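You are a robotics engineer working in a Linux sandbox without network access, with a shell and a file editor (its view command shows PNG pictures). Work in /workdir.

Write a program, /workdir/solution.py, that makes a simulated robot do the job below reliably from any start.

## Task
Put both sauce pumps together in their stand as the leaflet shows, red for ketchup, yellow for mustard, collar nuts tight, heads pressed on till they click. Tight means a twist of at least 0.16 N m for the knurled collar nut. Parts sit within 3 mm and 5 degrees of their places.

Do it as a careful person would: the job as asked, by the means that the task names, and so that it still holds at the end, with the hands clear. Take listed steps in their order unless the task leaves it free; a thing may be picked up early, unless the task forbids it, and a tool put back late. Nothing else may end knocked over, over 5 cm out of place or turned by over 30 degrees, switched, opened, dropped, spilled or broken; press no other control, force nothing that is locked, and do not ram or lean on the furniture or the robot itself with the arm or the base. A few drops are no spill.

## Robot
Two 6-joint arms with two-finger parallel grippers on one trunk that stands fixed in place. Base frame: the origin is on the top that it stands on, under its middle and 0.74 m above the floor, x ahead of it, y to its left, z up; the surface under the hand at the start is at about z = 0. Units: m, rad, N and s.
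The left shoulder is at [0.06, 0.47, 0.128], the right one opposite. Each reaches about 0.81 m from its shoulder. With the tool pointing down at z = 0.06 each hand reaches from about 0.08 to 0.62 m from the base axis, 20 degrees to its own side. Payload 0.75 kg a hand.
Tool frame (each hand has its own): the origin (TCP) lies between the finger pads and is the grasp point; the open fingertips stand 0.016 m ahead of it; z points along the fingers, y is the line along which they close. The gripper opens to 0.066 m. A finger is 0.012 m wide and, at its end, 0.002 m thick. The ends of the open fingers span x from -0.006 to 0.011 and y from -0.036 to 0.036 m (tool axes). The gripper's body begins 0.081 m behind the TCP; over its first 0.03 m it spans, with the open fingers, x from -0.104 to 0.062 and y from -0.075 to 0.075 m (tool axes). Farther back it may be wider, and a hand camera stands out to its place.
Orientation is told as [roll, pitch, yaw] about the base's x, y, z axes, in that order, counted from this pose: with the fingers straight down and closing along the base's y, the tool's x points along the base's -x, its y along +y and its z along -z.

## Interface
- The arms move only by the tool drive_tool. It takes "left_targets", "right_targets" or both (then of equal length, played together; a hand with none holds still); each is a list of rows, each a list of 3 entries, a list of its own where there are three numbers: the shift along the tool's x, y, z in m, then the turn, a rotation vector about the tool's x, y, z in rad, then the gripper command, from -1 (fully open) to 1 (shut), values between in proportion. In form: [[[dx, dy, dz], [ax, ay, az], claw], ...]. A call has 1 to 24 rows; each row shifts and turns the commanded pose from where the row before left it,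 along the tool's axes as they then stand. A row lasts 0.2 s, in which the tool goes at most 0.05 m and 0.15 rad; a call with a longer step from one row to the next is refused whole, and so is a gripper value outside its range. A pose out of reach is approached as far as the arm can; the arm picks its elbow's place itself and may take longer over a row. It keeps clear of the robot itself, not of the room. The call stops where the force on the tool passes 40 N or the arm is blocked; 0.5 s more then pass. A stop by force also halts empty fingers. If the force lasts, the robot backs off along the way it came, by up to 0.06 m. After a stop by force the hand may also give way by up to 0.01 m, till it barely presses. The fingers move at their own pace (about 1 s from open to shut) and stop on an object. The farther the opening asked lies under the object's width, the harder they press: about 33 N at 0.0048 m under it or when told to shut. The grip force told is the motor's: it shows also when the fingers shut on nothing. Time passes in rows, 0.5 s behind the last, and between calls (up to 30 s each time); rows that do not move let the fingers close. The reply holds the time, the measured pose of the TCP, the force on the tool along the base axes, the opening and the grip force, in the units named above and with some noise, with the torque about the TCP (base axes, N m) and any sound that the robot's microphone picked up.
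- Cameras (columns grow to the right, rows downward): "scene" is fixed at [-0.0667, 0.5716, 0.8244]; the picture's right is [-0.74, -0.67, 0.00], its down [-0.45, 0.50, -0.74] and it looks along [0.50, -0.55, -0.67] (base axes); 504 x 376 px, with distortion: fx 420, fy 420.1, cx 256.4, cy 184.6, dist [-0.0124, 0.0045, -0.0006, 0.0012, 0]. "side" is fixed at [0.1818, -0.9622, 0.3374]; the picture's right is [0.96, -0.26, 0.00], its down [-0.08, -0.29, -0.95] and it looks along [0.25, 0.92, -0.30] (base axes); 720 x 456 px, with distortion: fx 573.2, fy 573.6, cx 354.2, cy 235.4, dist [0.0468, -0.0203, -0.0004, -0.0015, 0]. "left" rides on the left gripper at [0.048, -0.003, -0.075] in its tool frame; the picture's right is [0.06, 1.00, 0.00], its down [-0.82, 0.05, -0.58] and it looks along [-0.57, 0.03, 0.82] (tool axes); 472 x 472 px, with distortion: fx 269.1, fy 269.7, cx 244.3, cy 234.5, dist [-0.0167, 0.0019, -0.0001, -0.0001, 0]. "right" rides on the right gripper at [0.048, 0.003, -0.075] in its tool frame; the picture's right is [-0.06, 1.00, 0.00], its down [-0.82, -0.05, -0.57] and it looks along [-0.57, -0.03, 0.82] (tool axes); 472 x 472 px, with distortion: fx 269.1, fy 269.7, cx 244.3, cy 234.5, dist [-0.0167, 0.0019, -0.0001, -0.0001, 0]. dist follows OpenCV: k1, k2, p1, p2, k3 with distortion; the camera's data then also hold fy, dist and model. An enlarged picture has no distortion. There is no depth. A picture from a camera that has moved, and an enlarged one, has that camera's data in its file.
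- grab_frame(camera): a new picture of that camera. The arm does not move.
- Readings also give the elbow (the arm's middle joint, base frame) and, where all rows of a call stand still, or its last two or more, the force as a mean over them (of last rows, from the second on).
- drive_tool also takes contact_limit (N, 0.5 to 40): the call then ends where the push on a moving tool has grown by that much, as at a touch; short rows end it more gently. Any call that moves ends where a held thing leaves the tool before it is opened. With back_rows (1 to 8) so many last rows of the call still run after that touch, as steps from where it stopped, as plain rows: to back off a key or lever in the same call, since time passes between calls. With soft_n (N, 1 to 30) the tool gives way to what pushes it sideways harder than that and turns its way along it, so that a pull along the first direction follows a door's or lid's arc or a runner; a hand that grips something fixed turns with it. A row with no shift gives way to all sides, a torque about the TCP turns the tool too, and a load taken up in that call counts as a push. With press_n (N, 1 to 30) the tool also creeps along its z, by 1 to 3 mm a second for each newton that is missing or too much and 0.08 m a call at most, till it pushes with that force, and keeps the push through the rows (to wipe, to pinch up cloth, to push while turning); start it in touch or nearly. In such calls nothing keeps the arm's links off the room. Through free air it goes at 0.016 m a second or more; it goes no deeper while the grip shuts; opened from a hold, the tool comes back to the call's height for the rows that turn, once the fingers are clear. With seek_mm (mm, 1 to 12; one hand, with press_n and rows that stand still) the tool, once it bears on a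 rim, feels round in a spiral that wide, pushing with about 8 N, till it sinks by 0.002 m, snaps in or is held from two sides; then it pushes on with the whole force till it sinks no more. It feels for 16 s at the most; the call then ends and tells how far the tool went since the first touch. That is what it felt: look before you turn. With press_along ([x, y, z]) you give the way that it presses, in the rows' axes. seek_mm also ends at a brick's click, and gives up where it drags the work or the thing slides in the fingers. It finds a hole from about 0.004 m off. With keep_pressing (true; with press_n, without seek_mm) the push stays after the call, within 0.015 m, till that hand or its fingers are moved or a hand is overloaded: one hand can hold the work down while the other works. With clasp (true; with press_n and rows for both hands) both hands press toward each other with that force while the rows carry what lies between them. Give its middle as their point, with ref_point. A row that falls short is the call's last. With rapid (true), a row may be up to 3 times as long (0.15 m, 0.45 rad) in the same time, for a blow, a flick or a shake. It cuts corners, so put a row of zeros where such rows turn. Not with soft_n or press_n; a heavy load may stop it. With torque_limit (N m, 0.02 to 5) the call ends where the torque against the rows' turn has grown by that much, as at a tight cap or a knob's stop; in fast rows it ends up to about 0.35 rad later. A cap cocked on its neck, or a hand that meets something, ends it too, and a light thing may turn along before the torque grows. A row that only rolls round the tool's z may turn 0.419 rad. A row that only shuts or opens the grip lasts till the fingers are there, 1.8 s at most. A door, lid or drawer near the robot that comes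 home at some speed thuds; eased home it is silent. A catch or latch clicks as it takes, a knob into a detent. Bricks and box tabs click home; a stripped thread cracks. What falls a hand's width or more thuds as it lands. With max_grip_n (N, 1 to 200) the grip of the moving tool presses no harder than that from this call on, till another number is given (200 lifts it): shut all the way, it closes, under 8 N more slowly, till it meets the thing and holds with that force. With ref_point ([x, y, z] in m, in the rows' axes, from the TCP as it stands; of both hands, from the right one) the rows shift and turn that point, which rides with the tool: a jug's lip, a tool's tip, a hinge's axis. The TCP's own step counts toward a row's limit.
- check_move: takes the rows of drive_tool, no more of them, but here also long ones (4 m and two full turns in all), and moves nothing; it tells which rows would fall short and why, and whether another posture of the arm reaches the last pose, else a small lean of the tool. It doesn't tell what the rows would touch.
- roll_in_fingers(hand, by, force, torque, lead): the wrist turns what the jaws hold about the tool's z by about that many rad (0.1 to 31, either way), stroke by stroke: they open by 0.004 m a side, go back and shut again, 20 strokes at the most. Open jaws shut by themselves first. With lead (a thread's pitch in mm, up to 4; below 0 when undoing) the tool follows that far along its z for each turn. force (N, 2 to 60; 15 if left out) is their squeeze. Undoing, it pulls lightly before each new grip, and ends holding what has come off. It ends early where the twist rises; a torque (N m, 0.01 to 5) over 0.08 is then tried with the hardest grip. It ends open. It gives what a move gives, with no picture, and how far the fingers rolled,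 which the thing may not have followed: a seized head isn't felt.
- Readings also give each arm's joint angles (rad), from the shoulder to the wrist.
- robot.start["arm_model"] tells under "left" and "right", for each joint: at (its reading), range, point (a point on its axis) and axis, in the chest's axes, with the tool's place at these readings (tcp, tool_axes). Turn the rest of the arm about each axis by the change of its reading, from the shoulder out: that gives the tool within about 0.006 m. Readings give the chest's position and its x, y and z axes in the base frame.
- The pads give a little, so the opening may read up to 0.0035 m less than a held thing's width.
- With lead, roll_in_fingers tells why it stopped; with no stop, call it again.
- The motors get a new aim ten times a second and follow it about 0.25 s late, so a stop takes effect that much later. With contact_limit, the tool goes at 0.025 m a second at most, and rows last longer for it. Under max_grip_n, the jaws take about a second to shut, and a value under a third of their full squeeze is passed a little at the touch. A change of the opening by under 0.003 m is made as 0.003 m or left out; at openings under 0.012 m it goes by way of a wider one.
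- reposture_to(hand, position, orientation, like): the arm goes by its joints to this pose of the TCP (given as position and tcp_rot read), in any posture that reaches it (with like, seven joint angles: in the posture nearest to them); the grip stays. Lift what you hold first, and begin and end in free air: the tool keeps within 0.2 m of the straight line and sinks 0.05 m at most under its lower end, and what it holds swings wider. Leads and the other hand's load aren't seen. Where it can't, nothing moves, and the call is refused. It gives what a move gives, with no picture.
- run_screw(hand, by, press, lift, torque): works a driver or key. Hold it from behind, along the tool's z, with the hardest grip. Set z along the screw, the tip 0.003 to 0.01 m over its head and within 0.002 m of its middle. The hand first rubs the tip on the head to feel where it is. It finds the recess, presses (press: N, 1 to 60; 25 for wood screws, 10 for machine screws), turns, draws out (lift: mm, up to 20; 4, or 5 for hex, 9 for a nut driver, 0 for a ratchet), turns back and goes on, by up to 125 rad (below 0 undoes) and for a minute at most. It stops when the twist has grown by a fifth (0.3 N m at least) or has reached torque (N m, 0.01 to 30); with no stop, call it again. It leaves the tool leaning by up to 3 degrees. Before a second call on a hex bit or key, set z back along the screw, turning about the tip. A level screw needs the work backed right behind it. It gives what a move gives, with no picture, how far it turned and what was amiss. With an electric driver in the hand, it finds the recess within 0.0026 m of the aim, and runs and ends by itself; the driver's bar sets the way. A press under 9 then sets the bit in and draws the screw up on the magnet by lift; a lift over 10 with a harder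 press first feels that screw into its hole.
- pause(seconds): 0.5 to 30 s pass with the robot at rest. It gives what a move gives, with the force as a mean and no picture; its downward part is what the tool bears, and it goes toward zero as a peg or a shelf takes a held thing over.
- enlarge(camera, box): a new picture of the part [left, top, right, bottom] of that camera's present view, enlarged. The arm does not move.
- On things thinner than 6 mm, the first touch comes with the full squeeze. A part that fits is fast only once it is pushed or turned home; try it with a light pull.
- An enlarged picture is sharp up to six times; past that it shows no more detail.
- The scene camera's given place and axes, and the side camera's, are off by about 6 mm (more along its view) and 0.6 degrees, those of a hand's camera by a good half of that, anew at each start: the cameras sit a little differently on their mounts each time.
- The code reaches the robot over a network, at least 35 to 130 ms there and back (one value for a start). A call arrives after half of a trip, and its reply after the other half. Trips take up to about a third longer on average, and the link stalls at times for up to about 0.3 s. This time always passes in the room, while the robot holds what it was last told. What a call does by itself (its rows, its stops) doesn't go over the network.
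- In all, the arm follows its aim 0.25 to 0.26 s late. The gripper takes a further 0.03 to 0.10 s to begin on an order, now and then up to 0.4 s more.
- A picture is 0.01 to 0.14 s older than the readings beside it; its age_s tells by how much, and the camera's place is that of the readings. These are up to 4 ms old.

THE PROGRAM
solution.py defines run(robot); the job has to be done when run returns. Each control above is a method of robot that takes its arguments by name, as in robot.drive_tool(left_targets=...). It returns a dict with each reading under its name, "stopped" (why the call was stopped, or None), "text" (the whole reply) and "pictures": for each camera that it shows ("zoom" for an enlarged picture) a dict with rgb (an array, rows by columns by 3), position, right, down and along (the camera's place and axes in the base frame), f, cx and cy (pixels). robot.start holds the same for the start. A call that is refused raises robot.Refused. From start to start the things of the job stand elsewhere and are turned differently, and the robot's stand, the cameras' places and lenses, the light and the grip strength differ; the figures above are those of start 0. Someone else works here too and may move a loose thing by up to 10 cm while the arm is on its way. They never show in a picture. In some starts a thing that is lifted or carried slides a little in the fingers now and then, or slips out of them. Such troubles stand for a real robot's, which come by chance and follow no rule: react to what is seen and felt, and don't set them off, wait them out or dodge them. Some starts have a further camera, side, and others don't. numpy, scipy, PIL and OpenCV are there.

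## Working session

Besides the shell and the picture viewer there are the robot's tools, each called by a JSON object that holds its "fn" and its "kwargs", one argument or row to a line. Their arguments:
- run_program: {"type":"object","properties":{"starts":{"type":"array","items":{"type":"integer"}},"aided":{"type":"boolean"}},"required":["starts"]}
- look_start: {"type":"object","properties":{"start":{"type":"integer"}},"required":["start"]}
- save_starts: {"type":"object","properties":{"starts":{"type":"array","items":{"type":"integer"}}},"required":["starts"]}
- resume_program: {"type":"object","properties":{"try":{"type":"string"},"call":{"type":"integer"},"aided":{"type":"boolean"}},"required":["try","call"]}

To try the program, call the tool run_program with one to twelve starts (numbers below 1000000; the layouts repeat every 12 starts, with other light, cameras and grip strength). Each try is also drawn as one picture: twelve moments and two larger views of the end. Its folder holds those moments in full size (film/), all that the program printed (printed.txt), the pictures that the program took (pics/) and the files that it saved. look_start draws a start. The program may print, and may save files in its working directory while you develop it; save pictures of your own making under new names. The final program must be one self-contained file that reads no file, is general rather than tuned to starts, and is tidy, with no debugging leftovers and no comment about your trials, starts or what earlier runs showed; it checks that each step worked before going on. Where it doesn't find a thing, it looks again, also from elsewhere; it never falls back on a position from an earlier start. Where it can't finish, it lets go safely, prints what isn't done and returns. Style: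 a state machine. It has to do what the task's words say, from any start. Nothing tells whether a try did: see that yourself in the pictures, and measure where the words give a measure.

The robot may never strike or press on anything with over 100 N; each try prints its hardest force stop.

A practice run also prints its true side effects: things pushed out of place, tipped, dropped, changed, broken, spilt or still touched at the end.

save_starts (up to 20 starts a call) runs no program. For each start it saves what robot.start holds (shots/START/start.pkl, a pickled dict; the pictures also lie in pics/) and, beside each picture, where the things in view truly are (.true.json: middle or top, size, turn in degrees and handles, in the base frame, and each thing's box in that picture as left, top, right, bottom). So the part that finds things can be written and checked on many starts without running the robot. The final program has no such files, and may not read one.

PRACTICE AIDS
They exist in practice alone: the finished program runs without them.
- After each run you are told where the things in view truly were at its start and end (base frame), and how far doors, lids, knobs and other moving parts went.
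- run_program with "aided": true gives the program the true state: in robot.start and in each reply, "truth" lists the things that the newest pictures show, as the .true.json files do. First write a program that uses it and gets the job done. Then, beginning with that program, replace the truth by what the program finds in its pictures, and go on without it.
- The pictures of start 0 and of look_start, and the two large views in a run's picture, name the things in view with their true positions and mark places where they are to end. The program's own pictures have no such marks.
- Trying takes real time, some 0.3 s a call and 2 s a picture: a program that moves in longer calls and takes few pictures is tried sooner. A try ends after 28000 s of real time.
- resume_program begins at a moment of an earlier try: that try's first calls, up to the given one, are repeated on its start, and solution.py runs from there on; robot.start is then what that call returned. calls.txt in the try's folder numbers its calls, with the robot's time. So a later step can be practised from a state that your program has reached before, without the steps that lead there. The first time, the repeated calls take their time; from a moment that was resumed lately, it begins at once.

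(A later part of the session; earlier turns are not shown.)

```bash
cd /workdir && wc -l src/*.py && cat build.sh && ls dev bak
```

```text
    35 src/00_head.py
    97 src/10_geometry.py
    73 src/20_kinematics.py
   295 src/30_shapes.py
   139 src/40_atlas.py
   179 src/50_vision.py
   213 src/60_arm.py
   127 src/70_eyes.py
   215 src/75_finder.py
   300 src/80_planner.py
   116 src/85_cell.py
   519 src/90_job.py
  2308 total
#!/bin/bash
cd /workdir
python3 - "$@" <<'PY'
import sys,glob
parts=[open(f).read().strip('\n') for f in sorted(glob.glob('src/*.py'))+sys.argv[1:]]
open('solution.py','w').write('\n\n\n'.join(parts)+'\n')
PY
python3 -m py_compile solution.py
bak:
sol_025.py
sol_034.py
sol_036.py
src_025
src_034
src_036

dev:
K.pkl
T.pkl
T2.pkl
a1.py
a10.py
a11.py
a2.py
a3.py
a4.py
a5.py
a6.py
a7.py
a8.py
a9.py
ck.py
dbg.py
dry.py
e1.py
e2.py
e3.py
e4.py
ed.py
lay0.pkl
lay1.pkl
lay10.pkl
lay11.pkl
lay2.pkl
lay3.pkl
lay4.pkl
lay5.pkl
lay6.pkl
lay7.pkl
lay8.pkl
lay9.pkl
lg.sh
m1.py
m2.py
meas1.py
meas2.py
meas3.py
meas4.py
meas5.py
meas6.py
mklay.py
mont.py
n1.py
off.py
pic.py
plot.py
seg.sh
shp.py
src_019
stat.py
t1.py
t2.py
t3.py
t4.py
t5.py
t6.py
t7.py
tr.sh
vis0.py
x1.py
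x2.py
x3.py
x4.py
x5.py
xlib.py
```

```bash
cd /workdir && cat src/90_job.py
```

```text
# ---------------------------------------------------------------- the job

COLOURS = ("red", "yellow")
ORDER = ("jar", "lid", "barrel", "ball", "spring", "piston", "nut", "head")
FASTENING = {"nut": ["tighten"], "head": ["press on"]}
RACKED = {"barrel": (-66, 5), "spring": (-16, 5), "piston": (30, 5), "ball": (74, 22)}
PLUGGED = {"piston": 100, "head": 86.5}
TWIST, PITCH, NUT_TIGHT, HEAD_HOME = 0.25, 2.6 * MM, 19 * MM, 76 * MM


class Job:
    """The state machine.  Each state does one thing, checks it and returns the next state.

    survey -> choose -> reach -> grasp -> carry -> line_up <-> lower -> let_go -> verify | peer -> choose ...
              lower -> back_off -> line_up | wring,  lower -> push_on -> let_go
              choose -> tighten | press -> choose,  choose -> finish
    any Trouble -> recover -> (search ->) carry | choose,  or after too many -> give_up -> finish
    """

    TRIES, SNAGS = 9, 4

    def __init__(self, robot):
        self.robot, self.cell = robot, Cell(robot)
        self.parts = {(kind, colour): Thing(self.cell.atlas, kind, colour)
                      for kind in ("rack", *ORDER) for colour in COLOURS}
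        for (kind, (x, z)), colour in itertools.product(RACKED.items(), COLOURS):
            self.parts[kind, colour].rest_in(self.parts["rack", colour], flat(x * MM, 0, z * MM), loose(0.5 * MM, 1 * DEG))
        self.steps = [(deed, kind, colour) for kind in ORDER for colour in COLOURS
                      for deed in ["set in"] + FASTENING.get(kind, [])]
        self.arm, self.part, self.grip, self.way, self.lost = self.cell.arms[0], None, None, None, None
        self.troubles = self.halt = self.snags = 0
        self.clicked = set()

    def run(self, state):
        while state:
            try:
                state = state()
            except (Trouble, self.robot.Refused) as trouble:
                print("trouble:", trouble)
                self.troubles += 1
                self.lost = trouble.thing if isinstance(trouble, Lost) else self.lost
                state = self.recover if self.troubles <= self.TRIES else self.give_up

    # Finding the things.

    def survey(self):
        cell = self.cell
        wanted = [cell.stand, cell.leaflet] + [self.parts[kind, colour] for kind in ("rack", "lid", "head", "jar", "nut")
                                               for colour in COLOURS]
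        shots = cell.look_round()
        for radius, count in ((0, 0), (0.19, 6), (0.36, 9), (0.1, 3), (0.28, 7)):
            middle = cell.stand.pose[:3, 3] if cell.stand in cell.things else X * 0.3
            shots = shots[-30:] + cell.look_over(middle + circle(count) * radius, 0.41)
            missing = [thing for thing in wanted if thing not in cell.things and not cell.finder.find(thing, shots)]
            if not missing:
                break
        if set(missing) - {cell.leaflet}:
            print("not found:", ", ".join(map(str, missing)))
            return self.give_up
        for kind in ("jar", "lid", "nut"):
            twins = sorted((self.parts[kind, colour] for colour in COLOURS), key=lambda part: part.seen_from(cell.stand)[0][0, 3])
            for part, colour in zip(twins, COLOURS):
                self.parts[kind, colour], part.colour = part, colour
        cell.map_table()
        cell.eyes.register([thing for thing in wanted if thing is not cell.leaflet])
        for arm in cell.arms:
            cell.park(arm)
        return self.choose

    def see(self, *things, witnessed=False):
        """Corrects the map from close pictures of the things and what they rest in."""
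        eyes = self.cell.eyes
        cameras = [self.arm.camera] + (eyes.witnesses(self.arm, things) if witnessed else [])
        return eyes.look(cameras, dict.fromkeys(member for thing in things for member in thing.lineage()), things)

    def see_part(self, witnessed=False):
        """Makes sure that the part is where the map has it; other cameras help where the hand's own can't."""
        part = self.part
        found = self.see(part, witnessed=witnessed)[part]
        if not found and not witnessed:
            found = self.see(part, witnessed=True)[part]
        if found == 0:
            raise Lost(part)

    def glance(self, point):
        """Makes sure that the loose things near this point have not been moved."""
        cell = self.cell
        near = [thing for thing in cell.things if thing.parent is None and thing is not cell.leaflet and
                np.linalg.norm((apply(thing.pose, thing.shape.cloud) - point)[:, :2], axis=1).min() < 0.15]
        for thing, quality in cell.eyes.look([self.arm.camera], near).items():
            if quality == 0 and self.troubles < 3 and self.see(thing, witnessed=True)[thing] == 0:
                raise Lost(thing)

    def search(self):
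        """Looks for what is lost from several sides, first where it was, then farther off."""
        cell, finder, lost, shots = self.cell, self.cell.finder, self.lost, []
        centre, doubtful = lost.pose[:3, 3] * (1, 1, 0), lost not in cell.things or self.troubles > 1

        def borne_out():
            return self.part.parent is not None or cell.examine(self.part)

        def shows(thing, near):
            if thing is not self.part or thing.firm:
                return finder.recheck(thing, shots) or thing.firm or finder.find(thing, shots, near)
            return (finder.recheck(thing, shots) and (not doubtful or borne_out()) or
                    finder.find(thing, shots, near) and (not doubtful or borne_out()) or
                    finder.find_fallen(thing, shots, near, latest) and borne_out() or
                    radius and finder.find_fallen(thing, shots, (centre, 0.14), shots[:2], askew=True) and borne_out())

        for radius, count in ((0, 1), (0.12, 4), (0.28, 6)):
            latest = cell.look_over(centre + circle(count) * radius, 0.33)
            shots += latest
            if all(shows(thing, (centre, 0.16 + radius)) for thing in dict.fromkeys([lost.lineage()[0], lost])):
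                break
        else:
            self.troubles += 3
            if lost is self.part:
                raise Lost(lost)
        self.lost = None
        return self.carry if self.arm.held else self.choose

    # Taking a part.

    def choose(self):
        """Takes up the leaflet's next step."""
        if not self.cell.table:
            return self.survey
        if not self.steps:
            return self.finish
        deed, kind, colour = self.steps[0]
        self.part = self.parts[kind, colour]
        if deed != "set in":
            return self.tighten if deed == "tighten" else self.press
        way = [Halt(self.mate(guide), self.bay() @ flat(z=mouth * MM), height * MM)
               for guide, mouth, heights in SEATS[kind].gates for height in heights]
        self.arm, self.grip, self.way = self.planner().plan(way, relay=kind != "ball" and not self.plugged())
        return self.reach

    def mate(self, kind):
        return self.parts.get((kind, self.part.colour), self.cell.stand)

    def bay(self):
        return flat(BAY_X[self.part.colour] * MM, BAY_Y * MM) if self.part.kind == "jar" else np.eye(4)

    def planner(self):
        return Planner(self.cell, self.part, self.troubles // 2)

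    def done(self):
        deed, kind, _ = self.steps.pop(0)
        if deed == FASTENING.get(kind, ["set in"])[-1]:
            self.part.firm, self.troubles = True, 0
        return self.choose

    def over_part(self, height=0.0):
        return shifted(self.part.pose @ self.grip, access(self.part.kind, self.part.pose) * height)

    def come_over(self, opening, height):
        """Brings the open hand to this height over its grip; it looks first from above all loose things."""
        arm, part, goal = self.arm, self.part, self.over_part(height)
        arm.open_to(opening)
        arm.heard = ""
        lookout = self.cell.first_free(arm, (shifted(goal, Z * z) for z in steps(0, max(CRUISE + FINGER_TIP - goal[2, 3], 0), 0.03)[::-1]))
        self.cell.travel(arm, goal if lookout is None else lookout)
        self.glance(part.pose[:3, 3])
        self.see_part()
        if Space(self.cell.cloud(part), opening).cost(arm, self.over_part(), height, access(part.kind, part.pose)) == math.inf:
            raise Trouble(f"no room to take {part} this way")
        if norm(between(arm.pose, self.over_part(height))[:3]) > 0.015:
            self.cell.travel(arm, self.over_part(height))
            self.see_part()

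    def reach(self):
        """Brings the open fingers round the part."""
        arm, kind = self.arm, self.part.kind
        self.come_over(wide(kind), hover(kind))
        arm.move(self.over_part((HANDLING[kind].top - HANDLING[kind].tips + 3) * MM), 1.5 * MM, 2, PAD)
        self.see_part()
        within = (0.7 if kind == "ball" else 1.2) * MM
        for _ in range(4):
            arm.move(self.over_part(), within, 4, PAD)
            self.see_part()
            miss = norm(apply(arm.pose, PAD) - apply(self.over_part(), PAD))
            if miss < 2.5 * within:
                return self.grasp
            if miss > 10 * MM:
                break
        raise Trouble(f"the fingers don't get round {self.part}")

    def grasp(self):
        arm, part, base = self.arm, self.part, self.part.parent
        arm.shut(HANDLING[part.kind].squeeze)
        low, local = arm.joints, inv(arm.pose) @ part.pose
        self.shake(part)
        if not -4.5 * MM < arm.opening - HANDLING[part.kind].width * MM < 3 * MM or arm.empty():
            raise Trouble(f"the fingers have not got {part} right")
        centred = nudge(local, between(local, inv(self.grip)) * (0, 1, 0, 1, 0, 1))
        part.settle(arm, centred, spread(1 * MM, 0.5 * MM, 1 * MM, 2 * DEG, 2 * DEG, 2 * DEG))
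        arm.held, self.snags = part, 0
        if self.plugged():
            return self.unstick()
        self.cell.rise(arm, 35 * MM)
        if part.kind == "ball" and base and not self.stays(base):
            arm.move(arm.tool_at(low), 1 * MM)
            arm.held = None
            part.rest_in(base, shifted(part.home, Z * 1.5 * MM), part.play)
            raise Trouble(f"the fingers have pinched the post under {part}")
        self.watch()
        return self.carry

    def stays(self, rack):
        """Whether the rack has stayed on the table; if not, the map keeps it where it was."""
        before, saved = rack.pose, self.cell.atlas.save()
        for witnessed, quality in ((False, Eyes.GOOD), (True, 0)):
            found = self.see(rack, witnessed=witnessed)[rack]
            if witnessed and found is None or (found or 0) > quality and norm(between(before, rack.pose)[:3]) < 8 * MM:
                return True
            self.cell.atlas.restore(saved)
        rack.loosen(rack.slack())
        return False

    def feel(self):
        if self.arm.empty():
            raise Trouble(f"{self.part} has left the fingers")

    def watch(self, guide=None, give=0.5 * MM):
        """Sees how the part lies in the fingers, where it may have slid by about give, and where its guide is."""
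        part, things = self.part, [guide, self.part] if guide else [self.part]
        self.feel()
        part.loosen(pinched(give, 1 * DEG + give / 0.03) + loose(0.1 * MM, 0.3 * DEG))
        found = self.see(*things, witnessed=guide is not None)
        if not all(found[thing] for thing in things):
            part.loosen(pinched(6 * MM, 15 * DEG))
            found = self.see(*things, witnessed=True)
        if guide and found[guide] == 0:
            raise Lost(guide)
        if found[part] == 0:
            raise Trouble(f"{part} doesn't show in the fingers")

    # Setting it in.

    def over(self, halt, higher=0.0):
        return halt.at(higher) @ inv(self.part.local)

    def miss(self, halt):
        return between(halt.at(), self.part.pose)

    def carry(self):
        """Takes the part to its first halt; it looks from a little higher first."""
        arm, part, planner = self.arm, self.part, self.planner()
        if planner.bring(arm, part.local, self.way)[0] == math.inf:
            self.way = planner.put_down(arm)
        part.local = planner.bring(arm, part.local, self.way)[1]
        top, self.halt, self.snags = self.way[0], 0, 0
        aloft = self.cell.first_free(arm, (self.over(top, higher) for higher in (0.025, 0.015)))
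        self.cell.travel(arm, self.over(top, 0.008) if aloft is None else aloft)
        self.feel()
        self.glance(top.at()[:3, 3])
        self.watch(top.guide)
        arm.move(self.over(top), 1.5 * MM, 2, part.local[:3, 3])
        self.watch(top.guide)
        return self.line_up

    def line_up(self):
        """Holds the part upright at its halt, the most finely right over a mouth; after many misses a little beside."""
        arm, part, halt = self.arm, self.part, self.way[self.halt]
        fine, misses = 0 < halt.height < 5 * MM, self.snags + self.SNAGS * self.troubles
        beside = rot(Z * 2.4 * misses) @ X * MM * (fine and misses > 1 and misses % 4 > 0)
        for turn in range(7):
            miss = self.miss(halt) - np.r_[beside, 0, 0, 0]
            near = ((0.6 if fine else 1.4) + 0.15 * turn) * MM
            upright = part.kind == "ball" or norm(miss[3:5]) < (1 + 0.25 * turn) * DEG
            square = part.shape.turns > 4 or abs(miss[5]) < (0.7 + 0.15 * turn) * DEG
            if norm(miss[:2]) < near and abs(miss[2]) < 2 * near + 1 * MM and upright and square or halt.height < 0 and turn == 2:
                return self.let_go if halt is self.way[-1] else self.lower
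            arm.move(shifted(self.over(halt), beside), (0.5 if fine else 1) * MM, 4, part.local[:3, 3])
            self.watch(halt.guide)
        raise Trouble(f"{part} doesn't come over its place")

    def lower(self):
        """Takes the part down to its next halt, by short strides where it may catch, and at last till it bears."""
        arm, part, halt = self.arm, self.part, self.way[self.halt + 1]
        final, touches = halt is self.way[-1], halt.height <= 0
        drop = max(self.miss(halt)[2], 0)
        count = 1 + int(drop / (0.0035 if touches and drop < 0.025 else 0.01))
        bears = final and part.kind not in ("ball", "spring")
        arm.lower(self.over(halt), [drop / count] * count + [2 * MM] * 4 * bears, part.local[:3, 3])
        self.shake(halt.guide if touches else None)
        self.watch(halt.guide, (1.5 if touches else 0.5) * MM)
        if not touches or self.miss(halt)[2] < (SEATS[part.kind].short if final else 3.2) * MM:
            self.halt, self.snags = self.halt + 1, self.snags * (not touches)
            if final and touches:
                return self.push_on if part.kind == "head" and halt.guide else self.let_go
            return self.line_up
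        return self.back_off

    def back_off(self):
        """Lifts the part off what it has caught on.  One that is well in and still sticks is left to sink by itself."""
        arm, last = self.arm, self.way[self.halt]
        self.snags += 1
        if (last.height < 0 or self.plugged()) and self.snags % 3 == 0:
            return self.let_go
        if self.plugged():
            return self.unstick()
        if self.snags > self.SNAGS and last.height > 0:
            raise Trouble(f"{self.part} catches on its way in")
        if last.height < 0:
            arm.move(self.over(last, self.miss(last)[2] + 3 * MM), 0.6 * MM, 3, self.part.local[:3, 3])
            return self.lower
        arm.move(shifted(arm.pose, Z * max(2 * MM - self.miss(last)[2], 3 * MM)), 2 * MM, 1)
        self.shake(last.guide)
        self.watch(last.guide, 1 * MM)
        return self.line_up

    def plugged(self):
        """Whether the part is a piston in its bore or a head on its rod; lifting it could pull out what it sits in."""
        kind = self.part.kind
        off = between(self.mate(SEATS[kind].base).pose, self.part.pose)
        return kind in PLUGGED and norm(off[:2]) < 4 * MM and 0 < off[2] < PLUGGED[kind] * MM

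    def unstick(self):
        self.halt = len(self.way) - 2
        return self.wring if self.part.kind == "piston" else self.push_on

    def wring(self):
        """Turns a piston that sticks, by small steps and under a growing push, till it slides down."""
        arm, part, halt, planner = self.arm, self.part, self.way[-1], self.planner()
        turn = min((-4 * DEG, 4 * DEG), key=lambda turn: planner.cost(arm, halt.at() @ inv(part.local @ flat(yaw=6 * turn)), 0.03))
        trim, height, lead = np.zeros(3), self.miss(halt)[2], 4 * MM
        arm.shut(Arm.HARDEST)
        for _ in range(20):
            miss = self.miss(halt)
            if miss[2] < 6 * MM:
                break
            if height - miss[2] < 2.5 * MM:
                part.local, lead = part.local @ flat(yaw=turn), min(lead + 1.2 * MM, 14 * MM, miss[2])
            else:
                lead = 5 * MM
            trim, height = np.clip(trim - miss[:3] * (0.6, 0.6, 0), -4 * MM, 4 * MM), miss[2]
            arm.drive(arm.line_to(shifted(self.over(halt, height - lead), trim)), pace=0.008, learn=0.0)
        arm.relax()
        self.shake(halt.guide)
        self.watch(halt.guide, 2 * MM)
        return self.lower

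    def push_on(self):
        """Holds the head straight on its rod and pushes it on, as hard as the fingers bear."""
        arm, halt = self.arm, self.way[-1]
        arm.shut(Arm.HARDEST)
        arm.move(self.over(halt, self.miss(halt)[2]), 0.8 * MM, 3, self.part.local[:3, 3])
        self.bear_down(22)
        self.shake(halt.guide)
        self.watch(halt.guide, 3 * MM)
        self.halt = len(self.way) - 2
        return self.let_go if self.part in self.clicked or self.miss(halt)[2] < 1 * MM else self.back_off

    def bear_down(self, limit):
        """Pushes down harder and harder till the head clicks, the force is reached or the hand slides off."""
        arm, floor = self.arm, self.arm.pose[2, 3] - 13 * MM
        for _ in range(30):
            if arm.clicked() or arm.pose[2, 3] < floor or arm.push(3) > limit:
                break
        arm.relax()
        if arm.clicked():
            self.clicked.add(self.part)

    @staticmethod
    def shake(thing):
        for member in thing.lineage() if thing else []:
            member.shake()

    def seat(self, height, doubt):
        """Notes that the part now sits so high in its base."""
        part, seat = self.part, SEATS[self.part.kind]
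        base = self.mate(seat.base)
        home = self.bay() @ flat(z=height)
        if part.kind == "head":
            home = inv(base.pose) @ Halt(base, home, 0.0).at()
        turn = 5 * DEG if part.kind == "head" else 1.2 * DEG
        part.rest_in(base, home, spread(seat.play * MM, seat.play * MM, doubt, seat.sway * DEG, seat.sway * DEG, turn))

    def let_go(self):
        arm, part, halt = self.arm, self.part, self.way[-1]
        doubt = SEATS[part.kind].give * MM + np.clip(self.miss(halt)[2] / 2, 0, 4 * MM)
        arm.open_to((HANDLING[part.kind].width + 11) * MM)
        arm.held = None
        self.shake(halt.guide)
        if halt.guide:
            self.seat(HEAD_HOME if part in self.clicked else SEATS[part.kind].height * MM, doubt)
        else:
            part.settle(None, halt.at(), (loose if toppled(part.kind, halt.at()) else on_table)(3 * MM, 2 * DEG))
        self.cell.rise(arm, hover(part.kind))
        return self.peer if halt.guide and part.kind in ("ball", "spring") else self.verify

    def verify(self):
        """Sees whether the part sits as it should."""
        part, seat = self.part, SEATS[self.part.kind]
        self.see_part(witnessed=True)
        if self.way[-1].guide is None:
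            return self.choose
        off = between(part.home, part.local)
        if abs(off[2]) > (seat.short + 1) * MM or norm(off[:2]) > 4 * MM or norm(off[3:5]) > (3 + seat.sway) * DEG:
            raise Trouble(f"{part} doesn't sit right")
        if part.kind == "head" and self.spout_off() > 3 * DEG:
            raise Trouble(f"{part} points aside")
        return self.done()

    def peer(self):
        """Looks into the barrel for the ball or the spring, if need be from higher up too."""
        barrel = self.mate("barrel")
        for self.arm in itertools.chain([self.arm], self.cell.tour([apply(barrel.pose, Z * 0.1)], 0.18)):
            self.see(barrel)
            if self.cell.eyes.green_bore(self.arm.camera, barrel) == (self.part.kind == "ball"):
                return self.done()
        raise Lost(self.part)

    def spout_off(self):
        return abs(heading(self.part.seen_from(self.cell.stand)[0][:3, 0]))

    # Fastening.

    def tighten(self):
        """Screws the nut down turn by turn till it takes the twist, and sees that it has sunk."""
        nut, pad = self.part, PAD * (0.25, 0, 1)
        self.arm, self.grip = self.planner().from_above(Z * 13 * MM, pad, [0])
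        arm, tight = self.arm, False
        self.come_over(Arm.OPEN, 0.03)
        for _ in range(8):
            for within in (2 * MM, 0.8 * MM):
                arm.move(Halt(nut, np.eye(4), 0.0).at() @ self.grip, within, 4, pad)
                self.see_part()
            rolled, tight = arm.roll(2 * math.pi, TWIST)
            self.shake(nut.parent)
            self.seat(max(nut.local[2, 3] - rolled * PITCH / (2 * math.pi), NUT_TIGHT), 2.5 * MM)
            self.see_part(witnessed=True)
            if tight:
                break
        sunk = nut.local[2, 3] < NUT_TIGHT + 4 * MM
        if tight and not sunk:
            arm.roll(-2 * math.pi, 2 * TWIST)
        if not (tight and sunk):
            raise Trouble(f"{nut} is not tight on its neck")
        self.seat(NUT_TIGHT, 0.5 * MM)
        self.cell.rise(arm, 0.08)
        return self.done()

    def press(self):
        """Unless the head has clicked, presses on it with the shut fingertips; then sees that it is home."""
        head = self.part
        if head not in self.clicked or head.local[2, 3] > HEAD_HOME + 2.5 * MM:
            self.arm, self.grip = self.planner().from_above(Z * 24 * MM, POINT, np.array([0, 10, 20]) * DEG)
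            arm = self.arm
            self.come_over(0.04, 0.02)
            arm.shut(20)
            top = Halt(head, np.eye(4), 0.0).at() @ self.grip
            arm.move(shifted(top, Z * 4 * MM), 0.7 * MM, 4, POINT)
            arm.lower(top, [3 * MM] * 5, POINT, 2.5 * MM)
            self.bear_down(33)
            self.cell.rise(arm, 0.03)
            arm.open_to(Arm.OPEN)
            self.shake(head.parent)
            self.seat(HEAD_HOME if head in self.clicked else head.local[2, 3], 2.5 * MM)
            self.see_part(witnessed=True)
        if head.local[2, 3] > HEAD_HOME + (3 if head in self.clicked else 1.2) * MM:
            self.steps.insert(0, ("set in", head.kind, head.colour))
            raise Trouble(f"{head} has not gone home")
        if self.spout_off() > 5 * DEG:
            print(f"not right: {head} points {self.spout_off() / DEG:.0f} degrees aside")
        return self.done()

    # Troubles, and the end.

    def recover(self):
        """Lifts the hand clear, with the part if it still has it, and starts the step again."""
        arm, part = self.arm, self.part
        arm.call(arm.still(4))
        if arm.held:
            halt = self.way[-1]
            if self.plugged() or arm.empty() and halt.guide and norm(self.miss(halt)[:2]) < 6 * MM:
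                return self.let_go
            if arm.empty():
                arm.held, self.lost = None, part
                part.stand_below(5 * MM, 10 * DEG)
                self.cell.finder.forget(part)
        if part and not arm.held:
            arm.open_to(max(arm.opening, wide(part.kind)))
        self.cell.rise(arm, 0.03)
        if self.lost and not arm.held:
            arm.open_to(Arm.OPEN)
        return self.search if self.lost else self.carry if arm.held else self.choose

    def give_up(self):
        """Sets down what the hand holds."""
        arm = self.arm
        if arm.held:
            with contextlib.suppress(Trouble, self.robot.Refused):
                self.cell.rise(arm, 0.01)
                planner = self.planner()
                way = planner.put_down(arm)
                arm.held.local = planner.bring(arm, arm.held.local, way)[1]
                self.cell.travel(arm, self.over(way[0], 0.02))
            with contextlib.suppress(Trouble, self.robot.Refused):
                arm.lower(arm.pose, [5 * MM] * 50)
        with contextlib.suppress(Trouble, self.robot.Refused):
            arm.open_to(min(arm.opening + 15 * MM, Arm.OPEN))
            arm.held = None
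            self.cell.rise(arm, 0.06)
        return self.finish

    def finish(self):
        if self.cell.out:
            with contextlib.suppress(Trouble, self.robot.Refused):
                self.cell.park(self.cell.out)
        left = [f"{deed} {colour} {kind}" for deed, kind, colour in self.steps]
        print("not done: " + ", ".join(left) if left else "both pumps are put together")


def run(robot):
    job = Job(robot)
    job.run(job.survey)
```

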